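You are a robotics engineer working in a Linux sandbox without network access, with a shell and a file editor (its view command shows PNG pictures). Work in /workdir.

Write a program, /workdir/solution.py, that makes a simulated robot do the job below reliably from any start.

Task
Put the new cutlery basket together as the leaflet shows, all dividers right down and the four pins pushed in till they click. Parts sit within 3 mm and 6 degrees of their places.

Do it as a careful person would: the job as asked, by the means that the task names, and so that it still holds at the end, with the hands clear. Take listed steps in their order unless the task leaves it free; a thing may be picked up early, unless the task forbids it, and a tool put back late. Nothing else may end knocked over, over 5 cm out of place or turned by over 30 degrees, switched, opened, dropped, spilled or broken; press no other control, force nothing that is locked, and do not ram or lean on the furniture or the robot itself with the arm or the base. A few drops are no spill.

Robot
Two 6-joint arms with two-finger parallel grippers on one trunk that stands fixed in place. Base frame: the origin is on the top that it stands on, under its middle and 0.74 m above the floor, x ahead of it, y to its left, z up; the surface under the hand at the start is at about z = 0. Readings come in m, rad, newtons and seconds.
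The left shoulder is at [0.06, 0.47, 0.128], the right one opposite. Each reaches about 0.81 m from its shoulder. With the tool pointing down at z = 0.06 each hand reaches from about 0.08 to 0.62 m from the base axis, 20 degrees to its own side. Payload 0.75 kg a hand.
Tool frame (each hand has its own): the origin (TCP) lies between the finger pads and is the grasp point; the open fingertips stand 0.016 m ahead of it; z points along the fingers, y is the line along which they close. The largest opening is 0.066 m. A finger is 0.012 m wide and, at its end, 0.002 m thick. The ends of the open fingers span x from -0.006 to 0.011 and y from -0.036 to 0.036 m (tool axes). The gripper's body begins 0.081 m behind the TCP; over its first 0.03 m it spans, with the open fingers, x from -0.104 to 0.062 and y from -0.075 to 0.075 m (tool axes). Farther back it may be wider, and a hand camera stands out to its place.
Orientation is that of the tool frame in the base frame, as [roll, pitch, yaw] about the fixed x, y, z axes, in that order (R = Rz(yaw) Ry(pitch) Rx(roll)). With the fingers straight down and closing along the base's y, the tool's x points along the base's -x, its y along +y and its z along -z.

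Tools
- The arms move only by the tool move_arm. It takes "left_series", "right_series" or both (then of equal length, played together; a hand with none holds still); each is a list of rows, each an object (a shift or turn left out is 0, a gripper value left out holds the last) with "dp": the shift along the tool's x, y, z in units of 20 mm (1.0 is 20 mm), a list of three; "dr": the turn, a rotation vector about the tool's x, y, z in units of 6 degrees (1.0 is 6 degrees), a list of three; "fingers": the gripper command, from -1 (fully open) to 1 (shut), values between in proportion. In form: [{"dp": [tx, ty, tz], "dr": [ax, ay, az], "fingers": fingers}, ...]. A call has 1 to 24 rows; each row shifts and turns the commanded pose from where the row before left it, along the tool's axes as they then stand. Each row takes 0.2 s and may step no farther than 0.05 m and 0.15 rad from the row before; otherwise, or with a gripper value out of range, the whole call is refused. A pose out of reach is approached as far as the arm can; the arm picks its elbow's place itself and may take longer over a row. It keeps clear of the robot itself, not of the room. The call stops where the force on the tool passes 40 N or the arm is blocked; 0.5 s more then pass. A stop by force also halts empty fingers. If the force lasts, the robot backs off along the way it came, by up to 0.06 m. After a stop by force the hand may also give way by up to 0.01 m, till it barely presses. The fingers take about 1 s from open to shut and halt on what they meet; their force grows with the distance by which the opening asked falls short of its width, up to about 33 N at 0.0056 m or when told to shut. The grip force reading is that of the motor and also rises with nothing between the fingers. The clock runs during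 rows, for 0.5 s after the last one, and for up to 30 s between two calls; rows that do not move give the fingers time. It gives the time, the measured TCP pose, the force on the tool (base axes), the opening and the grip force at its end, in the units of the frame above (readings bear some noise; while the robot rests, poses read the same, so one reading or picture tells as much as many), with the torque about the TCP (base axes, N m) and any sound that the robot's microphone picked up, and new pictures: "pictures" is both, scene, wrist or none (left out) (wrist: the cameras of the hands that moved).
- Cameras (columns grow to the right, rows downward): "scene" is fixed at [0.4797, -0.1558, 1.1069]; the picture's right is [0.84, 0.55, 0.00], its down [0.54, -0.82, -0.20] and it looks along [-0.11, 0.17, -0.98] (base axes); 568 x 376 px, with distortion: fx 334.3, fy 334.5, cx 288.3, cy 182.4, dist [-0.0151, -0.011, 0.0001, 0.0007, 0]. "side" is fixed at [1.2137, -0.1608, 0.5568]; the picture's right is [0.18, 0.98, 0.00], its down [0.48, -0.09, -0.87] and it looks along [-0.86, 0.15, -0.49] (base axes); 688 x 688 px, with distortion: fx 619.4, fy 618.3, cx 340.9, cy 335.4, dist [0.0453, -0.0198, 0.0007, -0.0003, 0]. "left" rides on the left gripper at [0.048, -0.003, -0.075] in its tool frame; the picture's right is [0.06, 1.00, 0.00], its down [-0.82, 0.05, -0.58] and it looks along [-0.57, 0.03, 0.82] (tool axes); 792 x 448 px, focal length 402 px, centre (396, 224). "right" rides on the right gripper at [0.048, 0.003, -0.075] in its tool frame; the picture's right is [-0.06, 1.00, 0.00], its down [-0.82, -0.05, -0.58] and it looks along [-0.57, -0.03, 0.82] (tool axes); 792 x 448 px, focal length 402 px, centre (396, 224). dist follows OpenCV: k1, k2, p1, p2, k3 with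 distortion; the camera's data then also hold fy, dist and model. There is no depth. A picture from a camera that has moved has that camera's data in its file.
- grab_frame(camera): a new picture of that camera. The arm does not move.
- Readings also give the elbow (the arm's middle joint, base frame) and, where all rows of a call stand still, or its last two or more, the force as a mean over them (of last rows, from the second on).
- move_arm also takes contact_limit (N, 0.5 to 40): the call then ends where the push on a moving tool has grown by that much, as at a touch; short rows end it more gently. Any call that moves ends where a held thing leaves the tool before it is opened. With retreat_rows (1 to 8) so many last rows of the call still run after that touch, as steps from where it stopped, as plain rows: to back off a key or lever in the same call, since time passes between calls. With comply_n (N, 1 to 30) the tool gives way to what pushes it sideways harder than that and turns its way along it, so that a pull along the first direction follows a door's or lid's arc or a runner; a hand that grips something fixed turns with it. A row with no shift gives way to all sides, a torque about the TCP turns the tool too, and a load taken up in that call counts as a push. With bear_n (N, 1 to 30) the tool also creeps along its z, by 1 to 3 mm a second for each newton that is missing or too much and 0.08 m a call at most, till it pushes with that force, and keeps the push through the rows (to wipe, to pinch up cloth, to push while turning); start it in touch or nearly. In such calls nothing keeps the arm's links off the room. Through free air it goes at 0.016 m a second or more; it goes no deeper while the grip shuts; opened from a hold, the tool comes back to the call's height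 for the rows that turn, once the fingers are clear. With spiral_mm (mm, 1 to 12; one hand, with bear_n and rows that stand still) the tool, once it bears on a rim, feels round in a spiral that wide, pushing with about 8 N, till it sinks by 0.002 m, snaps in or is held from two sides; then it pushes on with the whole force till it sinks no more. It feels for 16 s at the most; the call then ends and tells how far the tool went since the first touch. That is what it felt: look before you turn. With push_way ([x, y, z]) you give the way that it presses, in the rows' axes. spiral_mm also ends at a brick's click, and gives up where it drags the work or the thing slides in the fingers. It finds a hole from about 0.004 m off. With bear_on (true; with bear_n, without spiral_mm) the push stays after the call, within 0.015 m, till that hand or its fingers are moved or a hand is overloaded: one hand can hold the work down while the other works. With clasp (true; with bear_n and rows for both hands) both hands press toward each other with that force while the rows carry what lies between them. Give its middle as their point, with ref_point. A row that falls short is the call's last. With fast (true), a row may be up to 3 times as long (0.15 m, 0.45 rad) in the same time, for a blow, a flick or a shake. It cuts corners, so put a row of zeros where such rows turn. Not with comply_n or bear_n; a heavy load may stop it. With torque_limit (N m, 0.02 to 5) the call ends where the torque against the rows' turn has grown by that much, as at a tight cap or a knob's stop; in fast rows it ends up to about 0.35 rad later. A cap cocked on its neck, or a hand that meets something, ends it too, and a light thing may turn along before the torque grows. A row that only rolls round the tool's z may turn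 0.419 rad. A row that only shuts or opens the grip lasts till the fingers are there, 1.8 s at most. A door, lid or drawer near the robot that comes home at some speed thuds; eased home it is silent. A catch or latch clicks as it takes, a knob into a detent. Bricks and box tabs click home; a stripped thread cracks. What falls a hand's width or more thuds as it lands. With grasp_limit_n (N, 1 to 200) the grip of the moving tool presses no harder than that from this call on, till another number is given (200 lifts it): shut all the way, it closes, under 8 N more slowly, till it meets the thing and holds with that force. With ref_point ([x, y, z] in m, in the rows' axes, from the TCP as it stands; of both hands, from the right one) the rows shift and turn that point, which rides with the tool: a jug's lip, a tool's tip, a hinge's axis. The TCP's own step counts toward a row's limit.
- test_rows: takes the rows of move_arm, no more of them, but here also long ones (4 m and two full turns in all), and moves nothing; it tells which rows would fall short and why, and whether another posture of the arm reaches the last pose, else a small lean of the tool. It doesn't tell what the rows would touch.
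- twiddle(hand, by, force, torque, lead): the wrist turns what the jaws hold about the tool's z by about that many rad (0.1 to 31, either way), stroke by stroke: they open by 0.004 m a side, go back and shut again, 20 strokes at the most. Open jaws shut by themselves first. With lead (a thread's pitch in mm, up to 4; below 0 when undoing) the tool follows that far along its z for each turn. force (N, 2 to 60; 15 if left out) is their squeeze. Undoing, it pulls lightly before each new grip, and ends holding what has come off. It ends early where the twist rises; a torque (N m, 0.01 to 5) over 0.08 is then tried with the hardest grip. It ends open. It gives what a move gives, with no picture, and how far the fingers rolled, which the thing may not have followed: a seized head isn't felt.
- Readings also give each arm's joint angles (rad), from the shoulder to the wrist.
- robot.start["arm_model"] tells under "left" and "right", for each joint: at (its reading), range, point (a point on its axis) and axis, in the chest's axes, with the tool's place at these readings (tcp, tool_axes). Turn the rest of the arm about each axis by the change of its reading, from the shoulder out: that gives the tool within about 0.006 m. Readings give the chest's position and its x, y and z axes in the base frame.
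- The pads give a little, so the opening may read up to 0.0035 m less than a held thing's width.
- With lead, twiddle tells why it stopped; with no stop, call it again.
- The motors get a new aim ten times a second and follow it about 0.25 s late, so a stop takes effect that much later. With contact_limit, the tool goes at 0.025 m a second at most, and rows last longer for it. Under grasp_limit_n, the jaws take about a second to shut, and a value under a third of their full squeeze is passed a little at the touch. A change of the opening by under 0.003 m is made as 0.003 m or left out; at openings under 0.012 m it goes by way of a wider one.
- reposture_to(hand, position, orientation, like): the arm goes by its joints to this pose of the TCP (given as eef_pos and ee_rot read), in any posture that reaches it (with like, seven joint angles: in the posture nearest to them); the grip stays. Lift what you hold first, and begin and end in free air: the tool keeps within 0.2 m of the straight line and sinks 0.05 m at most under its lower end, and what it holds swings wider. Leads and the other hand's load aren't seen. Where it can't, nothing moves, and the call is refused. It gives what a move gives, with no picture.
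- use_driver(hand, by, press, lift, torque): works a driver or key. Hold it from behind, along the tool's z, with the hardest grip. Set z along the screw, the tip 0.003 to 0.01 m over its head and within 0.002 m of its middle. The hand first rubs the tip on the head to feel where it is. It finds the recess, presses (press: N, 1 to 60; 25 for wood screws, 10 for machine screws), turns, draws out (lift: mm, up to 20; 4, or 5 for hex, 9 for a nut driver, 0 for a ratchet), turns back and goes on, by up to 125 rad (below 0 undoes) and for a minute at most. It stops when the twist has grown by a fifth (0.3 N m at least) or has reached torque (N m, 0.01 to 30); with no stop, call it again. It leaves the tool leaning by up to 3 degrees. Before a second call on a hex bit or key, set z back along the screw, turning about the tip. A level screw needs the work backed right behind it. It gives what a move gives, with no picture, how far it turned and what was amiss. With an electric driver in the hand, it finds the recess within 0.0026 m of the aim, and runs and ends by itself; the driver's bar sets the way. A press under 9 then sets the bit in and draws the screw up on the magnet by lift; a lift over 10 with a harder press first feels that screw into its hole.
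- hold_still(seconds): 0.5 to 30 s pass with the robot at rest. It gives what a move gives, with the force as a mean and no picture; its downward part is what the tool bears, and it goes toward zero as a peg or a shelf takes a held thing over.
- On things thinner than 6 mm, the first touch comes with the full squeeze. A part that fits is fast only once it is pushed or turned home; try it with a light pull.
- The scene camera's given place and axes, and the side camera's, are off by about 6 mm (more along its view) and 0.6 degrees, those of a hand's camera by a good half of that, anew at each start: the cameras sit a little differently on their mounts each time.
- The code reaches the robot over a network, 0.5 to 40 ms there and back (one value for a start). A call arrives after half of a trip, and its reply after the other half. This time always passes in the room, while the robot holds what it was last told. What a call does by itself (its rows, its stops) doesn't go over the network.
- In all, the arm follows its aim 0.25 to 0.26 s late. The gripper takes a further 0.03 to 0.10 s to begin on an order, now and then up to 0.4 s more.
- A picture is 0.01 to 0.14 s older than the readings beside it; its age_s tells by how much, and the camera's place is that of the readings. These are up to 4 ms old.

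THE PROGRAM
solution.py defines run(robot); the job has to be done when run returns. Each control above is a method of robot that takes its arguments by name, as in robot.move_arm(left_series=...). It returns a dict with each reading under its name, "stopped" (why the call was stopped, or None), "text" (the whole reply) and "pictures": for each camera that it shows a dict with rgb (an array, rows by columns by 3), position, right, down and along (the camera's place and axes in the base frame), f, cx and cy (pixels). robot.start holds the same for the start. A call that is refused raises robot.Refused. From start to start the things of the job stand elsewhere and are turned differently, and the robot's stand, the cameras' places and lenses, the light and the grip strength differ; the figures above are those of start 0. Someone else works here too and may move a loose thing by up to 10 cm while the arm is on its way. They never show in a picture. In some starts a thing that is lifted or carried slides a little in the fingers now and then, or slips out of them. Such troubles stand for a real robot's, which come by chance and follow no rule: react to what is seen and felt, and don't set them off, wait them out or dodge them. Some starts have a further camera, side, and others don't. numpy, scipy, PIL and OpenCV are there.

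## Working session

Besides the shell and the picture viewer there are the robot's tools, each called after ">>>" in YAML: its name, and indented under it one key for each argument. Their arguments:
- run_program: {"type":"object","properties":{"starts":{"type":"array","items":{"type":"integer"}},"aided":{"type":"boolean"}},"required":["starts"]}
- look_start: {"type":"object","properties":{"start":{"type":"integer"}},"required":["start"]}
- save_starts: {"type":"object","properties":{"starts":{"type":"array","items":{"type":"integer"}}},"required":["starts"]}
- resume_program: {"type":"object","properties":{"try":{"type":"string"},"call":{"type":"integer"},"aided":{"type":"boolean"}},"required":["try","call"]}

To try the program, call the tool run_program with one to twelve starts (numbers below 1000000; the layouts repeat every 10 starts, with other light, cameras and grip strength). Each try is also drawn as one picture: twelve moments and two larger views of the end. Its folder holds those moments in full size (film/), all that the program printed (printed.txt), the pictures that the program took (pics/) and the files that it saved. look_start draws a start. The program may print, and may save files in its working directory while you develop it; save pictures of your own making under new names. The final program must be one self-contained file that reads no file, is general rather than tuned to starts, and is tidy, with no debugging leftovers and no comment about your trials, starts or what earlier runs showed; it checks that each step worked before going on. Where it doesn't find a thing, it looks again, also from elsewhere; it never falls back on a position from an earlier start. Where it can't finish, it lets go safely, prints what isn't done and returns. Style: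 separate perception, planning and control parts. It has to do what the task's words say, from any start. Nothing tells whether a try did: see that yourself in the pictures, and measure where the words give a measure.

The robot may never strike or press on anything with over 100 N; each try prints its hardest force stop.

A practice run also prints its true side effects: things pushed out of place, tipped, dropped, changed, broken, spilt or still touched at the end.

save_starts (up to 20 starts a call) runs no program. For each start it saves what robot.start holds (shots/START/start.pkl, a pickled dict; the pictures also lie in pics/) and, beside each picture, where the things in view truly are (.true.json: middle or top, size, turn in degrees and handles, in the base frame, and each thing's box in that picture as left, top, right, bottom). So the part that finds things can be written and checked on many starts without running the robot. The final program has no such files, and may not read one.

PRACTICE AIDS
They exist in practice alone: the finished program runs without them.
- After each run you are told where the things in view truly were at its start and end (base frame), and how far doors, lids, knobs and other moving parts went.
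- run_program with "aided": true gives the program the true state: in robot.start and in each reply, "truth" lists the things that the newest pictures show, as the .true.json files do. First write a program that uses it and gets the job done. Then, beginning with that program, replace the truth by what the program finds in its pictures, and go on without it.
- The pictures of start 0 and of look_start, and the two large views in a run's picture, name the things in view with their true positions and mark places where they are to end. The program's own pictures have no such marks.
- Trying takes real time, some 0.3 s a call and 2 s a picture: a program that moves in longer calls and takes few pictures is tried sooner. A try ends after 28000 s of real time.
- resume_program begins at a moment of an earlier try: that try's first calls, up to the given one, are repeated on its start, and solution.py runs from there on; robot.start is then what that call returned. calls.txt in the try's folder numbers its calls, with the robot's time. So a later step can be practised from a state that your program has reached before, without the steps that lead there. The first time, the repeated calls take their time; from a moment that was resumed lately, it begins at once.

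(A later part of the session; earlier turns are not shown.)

```bash
cd /workdir && cat dev/src/24_tracker.py dev/src/26_search.py dev/lib.py dev/t1.py dev/build.py
```

```text
class Tracker:
    """Fits the known parts into the hand cameras' pictures and feeds the result to the filter."""
    SEEN = 0.5  # the share of its expected features from which a part counts as found

    def __init__(self, belief):
        self.belief = belief
        self.rng = np.random.default_rng(0)

    def scene(self, view):
        to_camera = inv(self.belief.pose((view.hand, "eye")))
        return Solids([(part, to_camera @ self.belief.pose(part)) for part in self.belief.parts])

    @staticmethod
    def clues(view, part, frame, scene, cov):
        edges = edge_clues(view, part, frame, scene, cov)
        return Clues.join(edges, hole_clues(view, frame, scene)) if part.shape is BASKET else edges

    def refresh(self, view):
        view.frame = self.belief.pose((view.hand, "eye"))
        view.mask_arms(self.belief)

    def fit(self, view, part, start=None):
        """Updates the filter from one part in one picture, if need be from a given pose in the camera's frame.

        Gives the share of the expected features that were found, or None if the picture cannot tell.
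        """
        found = [None]

        def measure(number, frame, mean, cov):
            if start is not None and number < 3:
                matrix = np.diag([1e2] * 3 + [1e6] * 3)
                return matrix, matrix @ log(inv(frame) @ start)
            wide = number == 0
            if view.shows(carry(frame, part.shape.points[::3])).sum() < 4:
                return None
            clues = self.clues(view, part, frame, self.scene(view), cov if wide else 0 * cov)
            if len(clues.slopes) < 18:
                return None
            motion, is_clear = clues.consensus(mean, cov, self.rng) if wide else (np.zeros(6), True)
            matrix, vector, agreement = clues.evidence(motion, mean, cov)
            if agreement.mean() > 0.4 and not is_clear:
                return None
            found[0] = agreement.mean()
            return (matrix, vector) if found[0] > (0.2 if wide else self.SEEN) else None

        taken = self.belief.update(part, (view.hand, "eye"), measure, 3 if start is None else 5)
        return found[0] if taken or (found[0] or 0) <= 0.2 else min(found[0], self.SEEN)

    def track(self, view):
        """Fits all parts, the best known first; gives each one's share of found features."""
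        self.refresh(view)
        eye = (view.hand, "eye")
        order = sorted(self.belief.parts,
                       key=lambda part: (part.shape is not BASKET, np.trace(self.belief.doubt(part, eye)[:3, :3])))
        found = {part: self.fit(view, part) for part in order}
        self.refresh(view)
        return {part: share for part, share in found.items() if share is not None}

    def lock_on(self, view, basket):
        """Finds the basket in a picture whose camera is known only roughly; tells whether that is certain."""
        self.refresh(view)
        frame = self.belief.relative(basket, (view.hand, "eye"))[0]
        pattern = hole_pattern(view, frame)
        if pattern is None:
            return False
        pixels, places = pattern
        for _ in range(6):
            slopes = np.vstack([line_slopes(view, frame, places, np.tile(normal, (len(places), 1)))
                                for normal in np.eye(2)])
            misses = (pixels - view.pixels(carry(frame, places))).T.ravel()
            frame = frame @ pose(*np.linalg.lstsq(slopes, misses, rcond=None)[0].reshape(2, 3))
        ranking = []
        for step in itertools.product(range(-5, 6), repeat=2):
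            shift = np.r_[step * HOLE_PITCH, 0]
            strays = (np.abs(places - shift)[:, :2] > CORNERS[0] - 2).any(1).sum()
            if strays < 0.05 * len(places):
                trial = frame @ pose(shift)
                clues = self.clues(view, basket, trial, Solids([(basket, trial)]), np.zeros((6, 6)))
                agreement = clues.agreement(np.zeros(6), 1.2).max(1)
                score = (agreement[clues.is_edge] - 0.4).sum() + (agreement[~clues.is_edge] - 0.7).sum() - strays
                ranking.append((score, trial))
        ranking.sort(key=lambda entry: -entry[0])
        note("lock", [round(entry[0]) for entry in ranking[:3]])  # DEV
        if not ranking or ranking[0][0] < 25 + max([0] + [score for score, _ in ranking[1:]]):
            return False
        return (self.fit(view, basket, ranking[0][1]) or 0) > self.SEEN
class Plan:
    """A plan view of the table on a square grid, onto which pictures are projected height by height."""

    def __init__(self, centre, reach, step):
        self.step = step
        line = np.arange(-reach, reach + 1, step)
        self.places = np.stack(np.meshgrid(centre[0] + line, centre[1] + line), axis=-1)

    def layer(self, views, maps, height):
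        """The mean of the views' maps where they show a height; nearer views count more, the unseen is 0."""
        points = np.dstack([self.places, np.full(self.places.shape[:2], height)])
        total, weights = 0, 1e-7
        for view, image in zip(views, maps):
            seen = carry(inv(view.frame), points)
            weight = view.shows(seen) * (view.focus / np.linalg.norm(seen, axis=2)) ** 2
            total, weights = total + weight * view.sample(image, view.pixels(seen)), weights + weight
        return (total / weights).astype(np.float32)

    def match(self, views, cues, turns):
        """For each cell the best score of a template and the turn that gives it.

        cues: for each cue its map in every view, its points in the template and the weight that they share.
        """
        size = len(self.places)
        pad = int(max(np.hypot(*points[:, :2].T).max() for _, points, _ in cues) / self.step) + 2
        spots, layers = np.vstack([points[:, :2] for _, points, _ in cues]), []
        for maps, points, weight in cues:
            heights = {z: np.pad(self.layer(views, maps, z) * np.float32(weight / len(points)), pad)
                       for z in np.unique(points[:, 2])}
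            layers += [heights[z] for z in points[:, 2]]
        best, best_turn = np.full((size, size), -np.inf, np.float32), np.zeros((size, size))
        for turn in turns:
            cells = np.round(spots @ rot(turn * Z)[:2, :2].T / self.step).astype(int) + pad
            score = sum(layer[row:row + size, column:column + size] for (column, row), layer in zip(cells, layers))
            best_turn[score > best] = turn
            best = np.maximum(best, score)
        return best, best_turn

    def peaks(self, views, cues, turns, count=1, apart=0):
        """The best places of a template, as (score, pose on the table); apart spans the room that each takes."""
        score, turn = self.match(views, cues, turns)
        found = []
        for _ in range(count):
            cell = np.unravel_index(score.argmax(), score.shape)
            frame = pose(np.r_[self.places[cell], 0], turn[cell] * Z)
            found.append((float(score[cell]), frame))
            score[(np.abs((self.places - self.places[cell]) @ frame[:2, :2]) < apart).all(-1)] = -np.inf
        return found


def circle(radius, heights, count=8):
    angles = np.arange(count) * 2 * np.pi / count
    return np.array([(radius * np.cos(a), radius * np.sin(a), z) for a in angles for z in heights])


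def rectangle(x, y, heights, count=7):
    line = np.linspace(-1, 1, count)
    return np.vstack([block((-x, x), y * line, heights), block(x * line, (-y, y), heights)])


def find_basket(views):
    """The basket's rough pose: a grey patch of its size on the wooden board. None if there is none."""
    board = [cv2.blur(2 * np.max([colour_share(view.rgb, colour) for colour in ("wood", *TINTS)], axis=0) - 1, (3, 3))
             for view in views]
    cues = [(board, block(np.linspace(-125, 125, 6), np.linspace(-95, 95, 5), [BOARD_TOP + 30]), -0.25),
            (board, rectangle(128, 98, [BOARD_TOP + WALL_TOP]), -0.25), (board, rectangle(160, 128, [BOARD_TOP]), 0.5)]
    _, frame = Plan((400, 0), 560, 10).peaks(views, cues, np.arange(0, 180, 6) * DEG)[0]
    turns = heading(frame[:, 0]) + np.arange(-8, 9, 2) * DEG
    score, frame = Plan(frame[:2, 3], 240, 3).peaks(views, cues, turns)[0]
    note("basket", round(score, 2))  # DEV
    return raised(frame, BOARD_TOP) if score > 0.45 else None


def find_leaflet(views, basket):
    """The pose of the leaflet, a bright printed sheet that faces a long side of the basket, or None."""
    paper, ink = [], []
    for view in views:
        grey = np.log(view.rgb.mean(2) + 10)
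        warmth = (view.rgb[..., 0] - view.rgb[..., 2]) / (view.rgb.sum(2) + 25)
        cream = ramp(warmth, 0.005, 0.03) * ramp(warmth, 0.11, 0.07)
        paper.append(cv2.GaussianBlur(0.5 * cream + np.clip(grey - np.median(grey), -0.3, 0.5), (0, 0), 1))
        ink.append(cv2.blur(ramp(cv2.morphologyEx(grey, cv2.MORPH_BLACKHAT, np.ones((25, 25), np.uint8)), 0.3, 0.8),
                            (9, 9)))

    def sheet(margin):
        edge = rectangle(LEAFLET.half[0] + margin, LEAFLET.half[2] / 2 + margin, [0], 9)
        return np.round(carry(LEAFLET_LEAN, edge[:, [0, 2, 1]] + LEAFLET.half[2] / 2 * Z))

    cues = [(paper, sheet(-8), 1), (paper, sheet(12), -0.8), (ink, sheet(-60), 0.6), (ink, sheet(-10), -0.3)]
    trials = []
    for side in (0, np.pi):
        facing = basket @ pose(turn=side * Z)
        turns = heading(facing[:, 0]) + np.arange(-36, 37, 4) * DEG
        trials += Plan(carry(facing, 330 * Y), 440, 8).peaks(views, cues, turns)
    frame = max(trials, key=lambda trial: trial[0])[1]
    score, frame = Plan(frame[:2, 3], 300, 3).peaks(views, cues, heading(frame[:, 0]) + np.arange(-5, 6) * DEG)[0]
    note("leaflet", round(score, 2), [round(t[0], 2) for t in trials])  # DEV
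    return frame @ LEAFLET_LEAN if score > 0.25 else None


def find_standing(shape, views, centre, reach, count):
    """Likely poses of parts of one kind that stand on the board or on the table, the likeliest first."""
    turns, apart, step, floors, least = [0], 16, 2, [BOARD_TOP], 0.3
    if shape is POST:
        maps = [np.log(view.rgb.min(2) + 20) for view in views]
        maps = [np.clip(white - cv2.blur(white, (45, 45)), -0.7, 0.7) for white in maps]
    else:
        maps = [colour_share(view.rgb, shape.colour) for view in views]
    if shape is POST:
        template = [(circle(7, [50]), 0.9), (circle(4, (14, 26, 38)), 0.5), (circle(1.5, [50], 4), -0.4),
                    (circle(17, (0, 50)), -1)]
        floors, least = [BOARD_TOP, 0], 0.15
    elif shape is PIN:
        template = [(circle(6, (78, 86)), 0.6), (block([0], [0], (45, 55, 65)), 0.4), (circle(18, [82]), -0.5)]
    elif shape is RIM:
        template = [(rectangle(*CORNERS[0], (12, 19), 11), 1), (rectangle(*CORNERS[0] - 16, [15]), -0.5)]
        turns, apart, step = np.arange(0, 180, 1.5) * DEG, 100, 3
    else:
        line = np.linspace(-0.95, 0.95, 12) * shape.half[0]
        template = [(block(line, [0], (15, 32, 49)), 1), (block(line, (-12, 12), [49]), -0.5),
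                    (block((shape.half[0] + 10) * np.array([-1, 1]), [0], [40]), -0.2)]
        turns, apart, step = np.arange(0, 180, 1.5) * DEG, (2 * shape.half[0], 22), 3
    plan = Plan(centre, reach + np.hypot(*shape.half[:2]) + 20, step)
    found = [(score, raised(frame, floor + shape.half[2])) for floor in floors for score, frame
             in plan.peaks(views, [(maps, points + floor * Z, weight) for points, weight in template], turns, count, apart)
             if score > least]
    found.sort(key=lambda entry: -entry[0])
    note(shape.name, [(round(s, 2), where(f)) for s, f in found])  # DEV
    return [frame for _, frame in found]
import sys,pickle,time,os;os.environ.setdefault("LOUD","1");sys.path.insert(0,'/workdir/dev')
import build
open('/tmp/sol_dev.py','w').write(build.source());sys.path.insert(0,'/tmp')
from sol_dev import *
import sol_dev
np.set_printoptions(precision=2,suppress=True,linewidth=180)
BF=pose((350,-46,12),135*DEG*Z)   # true basket frame
def Bp(x,y,z,yaw=0): return BF@pose((x,y,z-12),yaw*DEG*Z)
def toB(T): l=log(inv(BF)@T);return np.r_[l[:3]+[0,0,12],l[3:]/DEG]
def show(ims,cols=1,k=1,f='/tmp/m.png'):
    ims=[cv2.resize(np.clip(i,0,255).astype(np.uint8),None,fx=k,fy=k,interpolation=cv2.INTER_AREA if k<1 else cv2.INTER_CUBIC) for i in ims]
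    H=max(i.shape[0] for i in ims);W=max(i.shape[1] for i in ims)
    out=np.zeros((H*((len(ims)+cols-1)//cols),W*cols,3),np.uint8)
    for n,i in enumerate(ims): out[n//cols*H:n//cols*H+i.shape[0],n%cols*W:n%cols*W+i.shape[1]]=i if i.ndim==3 else i[...,None]
    cv2.imwrite(f,out[...,::-1])
def overlay(tr,view,k=1,parts=None,gain=1.0):
    im=np.clip(view.rgb*gain,0,255).astype(np.uint8).copy()
    e=cv2.morphologyEx(view.free,cv2.MORPH_GRADIENT,np.ones((2,2),np.uint8))>0;im[e]=(90,90,255)
    if k!=1: im=cv2.resize(im,None,fx=k,fy=k,interpolation=cv2.INTER_CUBIC)
    sc=tr.scene(view)
    for p in parts or tr.belief.parts:
        T=tr.belief.relative(p,(view.hand,'eye'))[0]
        pts,px,n,_=outline(view,p,T,sc)
        if not len(px): continue
        a=edge_clues(view,p,T,sc,np.zeros((6,6))).agreement(np.zeros(6),1.2).max(1)
        if p.shape is BASKET:
            h=open_holes(view,T,sc);c=hole_clues(view,T,sc)
            if len(c.slopes): px=np.vstack([px,view.pixels(carry(T,h))]);a=np.r_[a,c.agreement(np.zeros(6),1.2).max(1).reshape(2,-1).min(0)]
        for u,w in zip(px,a): cv2.circle(im,tuple((((u+.5)*k-.5)*8).astype(int)),8,(0,255,255) if w>.4 else (255,0,255),-1,cv2.LINE_AA,3)
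    return im
def known(b,s=3):
    sg=[s,s,.3,.005,.005,.02]
    for x in (-190,-232,-274): b.add_part(LONG,Bp(x,-30,37,90),sg)
    for x in (-316,-358,-400): b.add_part(SHORT,Bp(x,-30,37,90),sg)
    for x,y in ((260,-78),(260,17),(336,-77),(336,18)): b.add_part(POST,Bp(x,y,37),sg)
    b.add_part(RIM,Bp(298,-30,22,90),sg)
    for x in (-90,-30,30,90): b.add_part(PIN,Bp(x,-165,56),[s,s,.5,.02,.02,.01])
def section(v,o,a,b,ra,rb,k=8,step=5,gain=1.):
    # picture of plane o + s*a + t*b (B coords), with grid
    S,T=np.meshgrid(np.arange(ra[0],ra[1],1/k),np.arange(rb[1],rb[0],-1/k))
    P=np.array(o,float)-[0,0,12]+S[...,None]*np.array(a)+T[...,None]*np.array(b)
    im=(v.sample(v.rgb,v.pixels(carry(inv(v.frame)@BF,P)))*gain).clip(0,255).astype(np.uint8).copy()
    for s in np.arange(np.ceil(ra[0]/step)*step,ra[1],step):
        u=int(round((s-ra[0])*k));im[::5,min(u,im.shape[1]-1)]=(255,0,255)
        if s%(2*step)==0: cv2.putText(im,'%g'%s,(u+2,10),0,.4,(255,255,255),1)
    for t in np.arange(np.ceil(rb[0]/step)*step,rb[1],step):
        w=min(int(round((rb[1]-t)*k)),im.shape[0]-1);im[w,::5]=(255,0,255)
        if t%(2*step)==0: cv2.putText(im,'%g'%t,(0,w-2),0,.4,(255,255,255),1)
    return im
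def bestviews(V,pt,nrm,n=2):
    c=Bp(*pt)[:3,3];w=BF[:3,:3]@np.array(nrm,float);R=[]
    for i,v in enumerate(V):
        d=v.frame[:3,3]-c
        if v.shows(carry(inv(v.frame),c+block((-6,6),(-6,6),(-6,6)))).all(): R.append((-(unit(d)@w)/np.linalg.norm(d),i))
    return [i for s,i in sorted(R)[:n]]
from lib import *
L=pickle.load(open('/workdir/runs/003_start1/log.pkl','rb'));st=pickle.load(open('/workdir/shots/1/start.pkl','rb'))
b=Belief(st);tr=Tracker(b)
bk=b.add_part(BASKET,BF@pose((9,-11,0),(0,0,.03)),[12,12,.5,.002,.002,.04]);known(b,6)
locked=set();ims=[];n=0
for h,qc,r in L:
    b.read(r)
    if not r.get('pictures') or h not in r['pictures']: continue
    t=time.time();v=View(r['pictures'][h],h);T0=b.pose((h,'eye'));R0=b.relative((h,'eye'),bk)[0];sd=np.sqrt(np.diag(b.doubt((h,'eye'),bk)))
    if h not in locked:
        if tr.lock_on(v,bk): locked.add(h)
        else: print(n,'no lock');n+=1;ims.append(v.rgb);continue
    tr.refresh(v);out=[]
    for p in b.parts:
        f=tr.fit(v,p)
        if f is not None: out.append('%s%d'%(p.shape.name[:2],min(9,f*10)))
    d=log(inv(R0)@b.relative((h,'eye'),bk)[0])
    print(n,h[0],'%.1fs'%(time.time()-t),d[:3].round(1),(d[3:]/DEG).round(2),'sd',sd[:3].round(1),' '.join(out));n+=1
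    tr.refresh(v);ims.append(overlay(tr,v))
for p in b.parts: print(p.shape.name,toB(BF@b.relative(p,bk)[0]))
print(toB(b.pose(bk)))
for k,v in b.values.items():
    if isinstance(k,tuple): print(k,v*1000 if v.ndim==1 else log(v)*[1,1,1,1000,1000,1000],np.sqrt(np.diag(b.cov)[b.slots[k]])*(1000 if v.ndim==1 else 1))
pickle.dump(ims,open('/tmp/ims.pkl','wb'))
import glob,sys,re,os
D=os.path.dirname(os.path.abspath(__file__))
def source(dev=True):
    out=[]
    for f in sorted(glob.glob(D+'/src/*.py')):
        if 'dev' in os.path.basename(f) and not dev: continue
        s=open(f).read().strip('\n')
        if not dev:
            s='\n'.join(l for l in s.split('\n') if not l.rstrip().endswith('# DEV')).strip('\n')
            s=re.sub(r'\n\n\n+(?= )','\n\n',s);s=re.sub(r'\n{4,}','\n\n\n',s)
        out.append(s)
    return '\n\n\n'.join(out)+'\n'
if __name__=='__main__':
    open(D+'/../solution.py','w').write(source('final' not in sys.argv)+''.join('\n\n'+open(a).read() for a in sys.argv[1:] if a.endswith('.py')))
```

```bash
cd /workdir && cat dev/base1.py && cat dev/t2.py && cat dev/b5.py && ls runs runs/* | head -60 && LOUD= python3 dev/t1.py | tail -80
```

```text
import numpy as np, cv2, pickle, time
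from scipy.spatial.transform import Rotation as Rot
np.set_printoptions(precision=4,suppress=True,linewidth=170)
J6=[0,1,3,4,5,6]
def rotv(v): return Rot.from_rotvec(v).as_matrix()
def vec(R): return Rot.from_matrix(R).as_rotvec()
def Rz(a): return rotv([0,0,np.radians(a)])
def Ry(a): return rotv([0,np.radians(a),0])
def pose(r,h): return np.array(r[h+'_eef_pos']),Rot.from_euler('xyz',r[h+'_ee_rot']).as_matrix()
DOWN=np.diag([-1.,1,-1])
RB=Rz(135);PB=np.array([.35,-.046,0])
def B(x,y,z): return PB+RB@np.array([x,y,z])/1000
def tool(yaw,tilt=0): return RB@Rz(yaw)@Ry(-tilt)@DOWN
class Kin:
    def __init__(s,h):
        s.sg=-1 if h=='left' else 1
        s.S=np.array([.06,-.47*s.sg,.128])
        s.pt=s.S+np.array([[0,0,0],[0,0,0],[.0596,0,.3],[.0596,0,.6],[.0596,0,.6],[.0596,0,.6]])
        z=[0,0,s.sg];y=[0,1,0]
        s.ax=np.array([z,y,y,z,y,z],float);s.tcp=s.S+[.0596,0,.7998]
    def fk(s,q):
        R=np.eye(3);t=np.zeros(3);P=[];A=[]
        for i in range(6):
            P.append(R@s.pt[i]+t);A.append(R@s.ax[i])
            Ri=rotv(s.ax[i]*q[i]);t=t+R@(s.pt[i]-Ri@s.pt[i]);R=R@Ri
        p=R@s.tcp+t;P=np.array(P);A=np.array(A)
        return p,R,np.vstack([np.cross(A,p-P).T,A.T]),P,A
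    def ik(s,p,R):
        w=p-R[:,2]*.1998-s.S;az=np.arctan2(w[1],w[0]);r=np.hypot(w[0],w[1]);d=np.hypot(r,w[2])
        a=np.hypot(.0596,.3);b=.3;o=np.arctan2(.0596,.3)
        c=(d*d-a*a-b*b)/(2*a*b)
        if c>0.999: raise ValueError(f'reach {d}')
        e=np.arccos(c);q1=np.arctan2(r,w[2])-np.arctan2(b*np.sin(e),a+b*np.cos(e))-o;q2=e+o
        W=(rotv([0,0,az])@rotv([0,q1+q2,0])).T@R
        q3,q4,q5=Rot.from_matrix(W).as_euler('ZYZ')
        return np.array([az*s.sg,q1,q2,q3*s.sg,q4,q5*s.sg])
class Arm:
    def __init__(s,robot,h):
        s.r=robot;s.h=h;s.k=Kin(h);s.p,s.R=pose(robot.start,h);s.last=robot.start;s.log=[]
    def row(s,p,R):
        o={'dp':(s.R.T@(p-s.p)/0.02).tolist(),'dr':(vec(s.R.T@R)/np.radians(6)).tolist()};s.p,s.R=p,R;return o
    def send(s,rows,pic=None,**k):
        while rows:
            kw=dict(k)
            if pic and len(rows)<=24: kw['pictures']=pic
            r=s.r.move_arm(**{s.h+'_series':rows[:24]},**kw);rows=rows[24:]
            if 'reach' in r['text'] or r['stopped']: print('!!',r['stopped'],[l for l in r['text'].split('\n') if 'reach' in l])
        s.last=r;s.log.append((s.h,s.k.ik(s.p,s.R),r));return r
    def goq(s,q,pic=None,hold=0,**k):
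        q0=s.k.ik(s.p,s.R);p,R=s.k.fk(q)[:2]
        n=1
        while True:
            P=[s.k.fk(q0+(q-q0)*i/n)[:2] for i in range(n+1)]
            if all(np.linalg.norm(a[0]-b[0])<.03 and np.linalg.norm(vec(a[1].T@b[1]))<.13 for a,b in zip(P,P[1:])): break
            n+=1
        return s.send([s.row(*x) for x in P[1:]]+[{'dp':[0,0,0]}]*hold,pic,**k)
    def go(s,p,R=None,pic=None,**k):
        q=s.k.ik(p,s.R if R is None else R);r=s.goq(q,pic,**k);s.show(r);return r
    def grip(s,f,pic=None,**k): return s.send([{'fingers':f}],pic,**k)
    def show(s,r):
        qc=s.k.ik(s.p,s.R);q=s.k.ik(*pose(r,s.h))
        print(s.h,'t',r['t'],'qc',qc,'qc-q',np.round((qc-q)*1000,1),'F',r[s.h+'_force'])
from lib import *
ims=[]
for n in [0,1,2,3,4,6,7,8,9,10,13,14,15,16,18]:
    s=pickle.load(open(f'../shots/{n}/start.pkl','rb'));b=Belief(s);V=[View(s['pictures'][c]) for c in ('scene',)]
    for v in V: v.mask_arms(b)
    os.environ['LOUD']='';t=time.time();T=find_basket(V);t1=time.time();F=find_leaflet(V,T);t2=time.time()
    print(n,NOTES[-2:],where(T),F is not None and where(F@inv(LEAFLET_LEAN)),'%.1f %.1f'%(t1-t,t2-t1))
    v=V[0];im=v.rgb.clip(0,255).astype(np.uint8).copy()
    for P in [carry(T,np.c_[CORNERS,[60]*4])]+([carry(F,[(-210,0,0),(210,0,0),(210,0,305),(-210,0,305)])] if F is not None else []):
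        cv2.polylines(im,[v.pixels(carry(inv(v.frame),P)).round().astype(np.int32)],True,(255,0,255))
    ims.append(im)
show(ims,4,.7)
from geo import *
import os
D=load('003_start1');V=[]
def tcam(r,h):
    c=Cam(r['pictures'][h]);t,R=camtool(r,h);c.p=t*1000;c.R=R;return c
for i,(h,r,c) in enumerate(D):
    if i in (23,24,25,26,44,45,46,47): V.append(((1,h),tcam(r,h),r[h+'_finger_gap']*500))
for s in os.listdir('../shots'):
    r=pickle.load(open(f'../shots/{s}/start.pkl','rb'))
    for h in ('left','right'): V.append(((int(s),h),tcam(r,h),r[h+'_finger_gap']*500))
K=sorted(set(v[0] for v in V))
c=V[0][1];print([c.plane(np.array(u,float),33,1).round(1) for u in ((531,156),(522,190),(608,448))])
g0=np.array([5,16,-7,16,-16,-40,2,17,20,-40.])
def geom(g,hw):
    xa,za,xb,zb,xc,zc,th,xd,yd,zd=g;X=[];T=[];N=[]
    for s in (-1,1):
        for a,b,n,k,t1 in (((xa,0,za),(xb,0,zb),(0,-1,0),8,.85),((xb,0,zb),(xc,0,zc),(0,-1,0),16,.9),((xa,th,za),(xd,yd,zd),(1,0,1),16,.55)):
            a=np.array(a)+[0,hw,0];b=np.array(b)+[0,hw,0];m=np.array([1,s,1])
            X.append((a+np.linspace(.1,t1,k)[:,None]*(b-a))*m);T.append(np.tile((b-a)*m/np.linalg.norm(b-a),(k,1)));N.append(np.tile(n*m,(k,1)))
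    return [np.concatenate(z).astype(float) for z in (X,T,N)]
c=V[0][1];p=[c.plane(np.array(u,float),33,1) for u in ((531,156),(522,190),(608,448))]
g0[:4]=p[0][0],p[0][2],p[1][0],p[1][2];g0[4]=p[1][0]+(p[2][0]-p[1][0])*(-40-p[1][2])/(p[2][2]-p[1][2])
d=c.ray(np.array([792,243.]));c2=V[1][1]
best=min(((np.abs(c2.proj(c.p+d*t-[0,16.5,0])-[470,153])@np.array([.37,-.93])*0+abs(np.cross(np.array([260,105])/280,c2.proj(c.p+d*t-[0,16.5,0])-[470,153])),t) for t in np.arange(30,90,.5)))
P=c.p+d*best[1]-[0,33,0];a=np.array([g0[0],2,g0[1]]);P=a+(P-a)*(-40-a[2])/(P[2]-a[2]);g0[7:]=P;print(g0)
x=np.r_[g0,np.zeros(6*len(K))];sg=np.tile([1.9]*3+[.0033]*3,len(K))
CH=[np.log(cv2.GaussianBlur(v[1].img.max(2).astype(np.float32),(0,0),.8)+30)*100 for v in V]
cam=lambda x,k,c:c.moved(x[10+6*K.index(k):16+6*K.index(k)])
for rng in (22,14,7,3,2):
    E=[edges(cam(x,k,c),ch,*geom(x[:10],hw),rng,5) for (k,c,hw),ch in zip(V,CH)]
    def f(x):
        o=[x[10:]/sg*.5,[(x[5]+40)*10,(x[9]+40)*10]]
        for (k,c,hw),(ok,u,n) in zip(V,E): o.append(((cam(x,k,c).proj(geom(x[:10],hw)[0][ok])-u[ok])*n[ok]).sum(1)*.5)
        return np.concatenate(o)
    s=least_squares(f,x,loss='soft_l1',f_scale=.5,x_scale='jac',max_nfev=8);x=s.x
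    print(x[:10].round(2),np.median(np.abs(s.fun))*2)
H=x[10:].reshape(-1,6);print(H.mean(0),H.std(0));print([ (k,H[i].round(3)) for i,k in enumerate(K) if k[0]==1])
runs:
002_start1
003_start1
004_start1
005_start9

runs/002_start1:
calls.txt
film
film.png
log.pkl
pics
printed.txt
solution.py

runs/003_start1:
calls.txt
film
film.png
log.pkl
pics
printed.txt
solution.py

runs/004_start1:
calls.txt
film
film.png
pics
printed.txt
solution.py

runs/005_start9:
calls.txt
film
film.png
log.pkl
pics
printed.txt
solution.py
0 l 0.5s [12.1 -3.5 -4.8] [1.39 4.08 3.35] sd [17.8 14.2 16. ] ba9 lo8 lo8 lo8 sh8 sh9 pi9 pi9 pi9 pi9
1 l 0.3s [-0.8  1.9 -1.6] [-0.04 -0.19 -0.06] sd [1.8 2.5 2.4] ba9 lo8 lo7 lo8 sh8 sh9 sh9 pi9 pi9
2 l 0.1s [-0.1  0.3 -0.8] [-0.03  0.09 -0.01] sd [0.6 0.8 1. ] ba9
3 l 0.1s [1.1 0.4 0.2] [0.01 0.38 0.25] sd [2.6 2.3 1.7] po2 ri9
4 l 0.1s [-1.6 -4.1 -2.5] [-0.45  0.02  0.14] sd [2.7 2.1 1.6] ba8 po6 ri9 pi9 pi9
5 l 0.1s [-0.1 -0.1 -0.1] [ 0.11  0.04 -0.24] sd [0.6 0.7 0.9] ba9 po8 po3 po9 ri8
6 l 0.1s [-0.2  0.3  0.5] [-0.04 -0.11  0.25] sd [0.8 0.8 0.8] ba9 pi9 pi9 pi9
7 l 0.1s [-0.1 -1.  -0.8] [ 0.17  0.18 -0.29] sd [0.9 1.2 1.3] ba8 lo6 ri4 pi7
8 l 0.2s [ 0.2 -0.2 -0.2] [-0.03  0.05  0.15] sd [0.8 0.8 1. ] ba9 po8 po9 po8 po9 ri8
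9 l 0.2s [-0.3  0.3  0.2] [-0.08 -0.09  0.08] sd [0.8 0.7 0.7] ba9 pi9 pi9 pi9 pi8
10 l 0.2s [ 0.  -0.4 -0.9] [ 0.11 -0.13 -0.27] sd [0.4 1.1 0.7] ba9 lo8 sh9 pi9 pi9 pi8 pi8
11 l 0.2s [-0.1 -0.1 -0.2] [-0.04 -0.09  0.02] sd [0.4 1.1 0.5] ba9 lo8 sh9 pi9 pi9 pi8
12 l 0.2s [0.4 0.1 0.5] [-0.11  0.02  0.02] sd [0.7 0.6 0.7] ba9 ri8 pi9 pi9 pi9
13 l 0.2s [ 0.6 -0.4  0.8] [ 0.14 -0.01  0.08] sd [0.6 0.6 0.8] ba9 po9 po9 ri9 pi9 pi9 pi9 pi9
14 l 0.1s [ 0.1 -0.2 -0.3] [ 0.04  0.1  -0.05] sd [0.3 0.7 0.5] ba8 po8 po9 ri8 pi8
15 l 0.1s [-0.1 -0.1 -0.6] [ 0.12  0.04 -0.1 ] sd [0.6 0.7 0.6] ri8
16 l 0.1s [-0.3 -1.7 -0.1] [ 0.06  0.33 -0.42] sd [0.8 0.9 0.6] ba5 po9 ri5
17 l 0.1s [-0.9 -0.2  0.4] [-0.05  0.25 -0.06] sd [0.6 0.8 0.5] ba5 po8 po7 po8 ri6
18 l 0.1s [-0.3  0.  -0.2] [ 0.08 -0.12  0.12] sd [0.6 0.7 0.7] ba7 po9 po9 po9 po9 ri5
19 l 0.1s [ 0.6 -0.4  0. ] [ 0.03 -0.13  0.28] sd [0.8 0.8 0.7] ba8 ri6
20 l 0.1s [ 0.2  0.3 -0.2] [-0.11  0.19 -0.06] sd [0.6 1.3 1. ] ba6
21 l 0.1s [ 0.3  0.4 -0. ] [-0.05  0.03  0.04] sd [0.6 1.1 0.7] ba7 lo9
22 l 0.2s [-0.3  0.2  0.1] [-0.01 -0.    0.17] sd [0.7 0.6 0.8] ba9 po9 ri6 pi9 pi9 pi9
23 l 0.1s [ 0.2 -0.2 -0.1] [ 0.01 -0.07  0.05] sd [0.4 0.6 0.6] ba9 po9 po9 ri6 pi9
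24 l 0.1s [-0.1 -0.  -0.1] [0.07 0.03 0.02] sd [0.3 0.3 0.2] ba9 po9 po9 po9 ri6 pi9
25 l 0.1s [-0.1  0.  -0. ] [ 0.04  0.03 -0.  ] sd [0.2 0.2 0.2] po6 po9 po9 po9 ri6 pi9
26 l 0.1s [-0.1 -0.  -0. ] [ 0.02  0.02 -0.02] sd [0.2 0.2 0.2] po8 po9 po9 po9 ri7 pi9
27 l 0.1s [-0.1  0.  -0.1] [-0.01 -0.02 -0.02] sd [0.3 0.2 0.2] po9 po9 po9 po9 ri9
28 l 0.1s [ 0.2 -0.2 -0.2] [-0.09 -0.05 -0.01] sd [0.2 0.2 0.2] ba9 po9 po9 ri7 pi9
29 r 0.5s [3.8 1.5 1.3] [1.26 0.82 1.08] sd [ 9.9  9.4 12.6] ba9 lo8 lo8 lo8 sh9 sh8 sh8 ri7 pi9
30 r 0.2s [-1.7  3.  -2.3] [-0.09  0.04 -0.09] sd [1.9 2.8 3.9] ba9 lo8 lo9 lo9 sh8 sh8 sh9
31 r 0.1s [0.5 0.6 0. ] [ 0.16 -0.12 -0.06] sd [1.1 1.1 1. ] ba9 lo7 lo9 lo8 sh8 sh7
32 r 0.3s [-4.2 -2.5 -1.9] [0.23 0.04 0.16] sd [1.3 1.9 2. ] ba9 lo8 lo8 lo5 po8 po7 ri8 pi8 pi8 pi8 pi8
33 r 0.1s [ 1.2 -0.7 -0.6] [ 0.07  0.24 -0.1 ] sd [1.3 1.2 1.2] lo7 lo7 lo8 sh8 sh9 sh9
34 r 0.1s [-0.6 -1.1 -1.7] [ 0.12 -0.24 -0.08] sd [1.  0.7 0.6] lo7 lo7 lo6 sh8 sh9 sh8
35 r 0.1s [-0.7 -0.1 -0.4] [ 0.09 -0.19 -0.03] sd [0.9 1.  0.7] sh6 sh7 sh9
36 r 0.2s [0.4 0.8 1.3] [0.03 0.   0.09] sd [0.8 0.7 0.7] ba8 lo8 lo9 lo8 sh7 sh7 sh5 pi9
37 r 0.2s [0.9 2.6 1.5] [-0.06  0.08 -0.05] sd [0.9 0.7 0.7] ba9 lo8 pi9 pi9 pi9 pi9
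38 r 0.1s [-0.   1.1  0.3] [-0.16  0.03  0.06] sd [0.7 0.8 0.8] ba9 pi9 pi9 pi9
39 r 0.1s [-1.9 -0.5 -1.4] [ 0.08 -0.06 -0.12] sd [0.6 0.7 0.9] ba9 po7
40 r 0.1s [ 0.7  0.3 -0.5] [ 0.13  0.36 -0.11] sd [0.5 0.6 0.7] ba9 lo9
41 r 0.1s [ 0.2 -0.8  1. ] [0.04 0.02 0.14] sd [0.7 0.7 0.7] ba8 lo7 lo7 lo4
42 r 0.1s [-0.6 -0.3  0.2] [-0.02 -0.   -0.09] sd [0.4 0.4 0.5] ba8 lo8 lo9 lo9 sh8
43 r 0.1s [-0.4  0.6 -0.1] [-0.2  -0.11  0.05] sd [0.7 1.1 0.6] ba8 lo8 lo7 lo9 pi8 pi7
44 r 0.1s [-0.   0.7  0.4] [-0.    0.01  0.1 ] sd [0.8 0.6 0.8] ba9 pi9 pi9 pi9 pi9
45 r 0.1s [ 0.1  0.1 -0.1] [ 0.05 -0.01 -0.  ] sd [0.2 0.3 0.3] ba9 pi9 pi9 pi9
46 r 0.1s [ 0. -0. -0.] [ 0.08 -0.01  0.  ] sd [0.2 0.1 0.1] ba9 pi9
47 r 0.1s [-0.  0. -0.] [-0.01 -0.    0.01] sd [0.1 0.1 0. ] ba9
48 r 0.1s [ 0.2  0.2 -0.1] [-0.07  0.03  0.02] sd [0.2 0.2 0.2] ba9
49 r 0.1s [ 0.1 -0.  -0.1] [ 0.05 -0.03 -0.08] sd [0.2 0.3 0.3] ba9 pi9 pi9 pi9 pi9
basket [ 0.  0. 12. -0.  0. -0.]
long divider [-190.04  -30.07   36.92   -0.01    0.05   89.99]
long divider [-232.06  -30.05   36.85    0.05    0.14   89.97]
long divider [-274.15  -29.91   36.73    0.13    0.28   90.01]
short divider [-316.18  -29.92   36.75    0.      0.18   89.98]
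short divider [-358.23  -30.04   36.83    0.16    0.28   89.98]
short divider [-400.03  -29.85   37.07    0.31    0.3    89.88]
post [259.96 -77.15  36.95   0.3   -0.05   0.01]
post [260.37  17.48  37.37   0.29   0.12  -0.31]
post [336.18 -77.01  36.98   0.17   0.04  -1.04]
post [336.1   17.31  37.88   0.33   0.02  -0.46]
rim [297.8  -29.47  22.15  -0.11   0.08  89.87]
pin [ -90.16 -164.93   56.43   -0.03    0.2    -0.1 ]
pin [ -30.08 -164.87   56.43    0.08    0.09   -0.05]
pin [  29.89 -164.9    56.36    0.14    0.14    0.11]
pin [  89.83 -164.93   56.29    0.24    0.02   -0.05]
[ 6.59  3.16 11.95  0.1   0.05  0.08]
('left', 'offset') [ 22.47  10.13   1.99 -76.84  38.75   3.97] [1.16 5.24 7.55 1.56 1.42 6.12]
('left', 'give') [ 0.   -0.05 -2.   -0.74  2.37  0.  ] [3.   0.28 1.61 2.86 2.69 3.  ]
('left', 'lash') [ 0.    0.44 -0.14  1.88 -0.08  0.  ] [5.   4.9  4.91 1.67 1.28 5.  ]
('left', 'play') [ 0.01 -0.    0.    0.   -0.    0.  ] [1.69 1.65 1.67 2.61 2.14 2.61]
('left', 'eye') [ 1.04  0.53 -1.3   5.68  1.03  3.2 ] [0.3  0.17 0.21 0.   0.   0.  ]
('right', 'offset') [ 1.73  3.41 -6.75  5.31 29.69 11.16] [1.02 5.88 9.94 1.15 2.15 6.14]
('right', 'give') [ 0.    0.45 -0.39 -0.13 -0.35  0.  ] [3.   0.42 2.37 2.99 2.91 3.  ]
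('right', 'lash') [ 0.    0.06 -0.09 -0.54 -0.77  0.  ] [5.   4.9  4.92 1.43 1.43 5.  ]
('right', 'play') [ 0.    0.03 -0.    0.    0.    0.  ] [1.56 1.57 1.54 2.53 2.05 2.53]
('right', 'eye') [-0.31  1.77 -2.75  4.14  0.11  1.24] [0.3 0.3 0.4 0.  0.  0. ]
```

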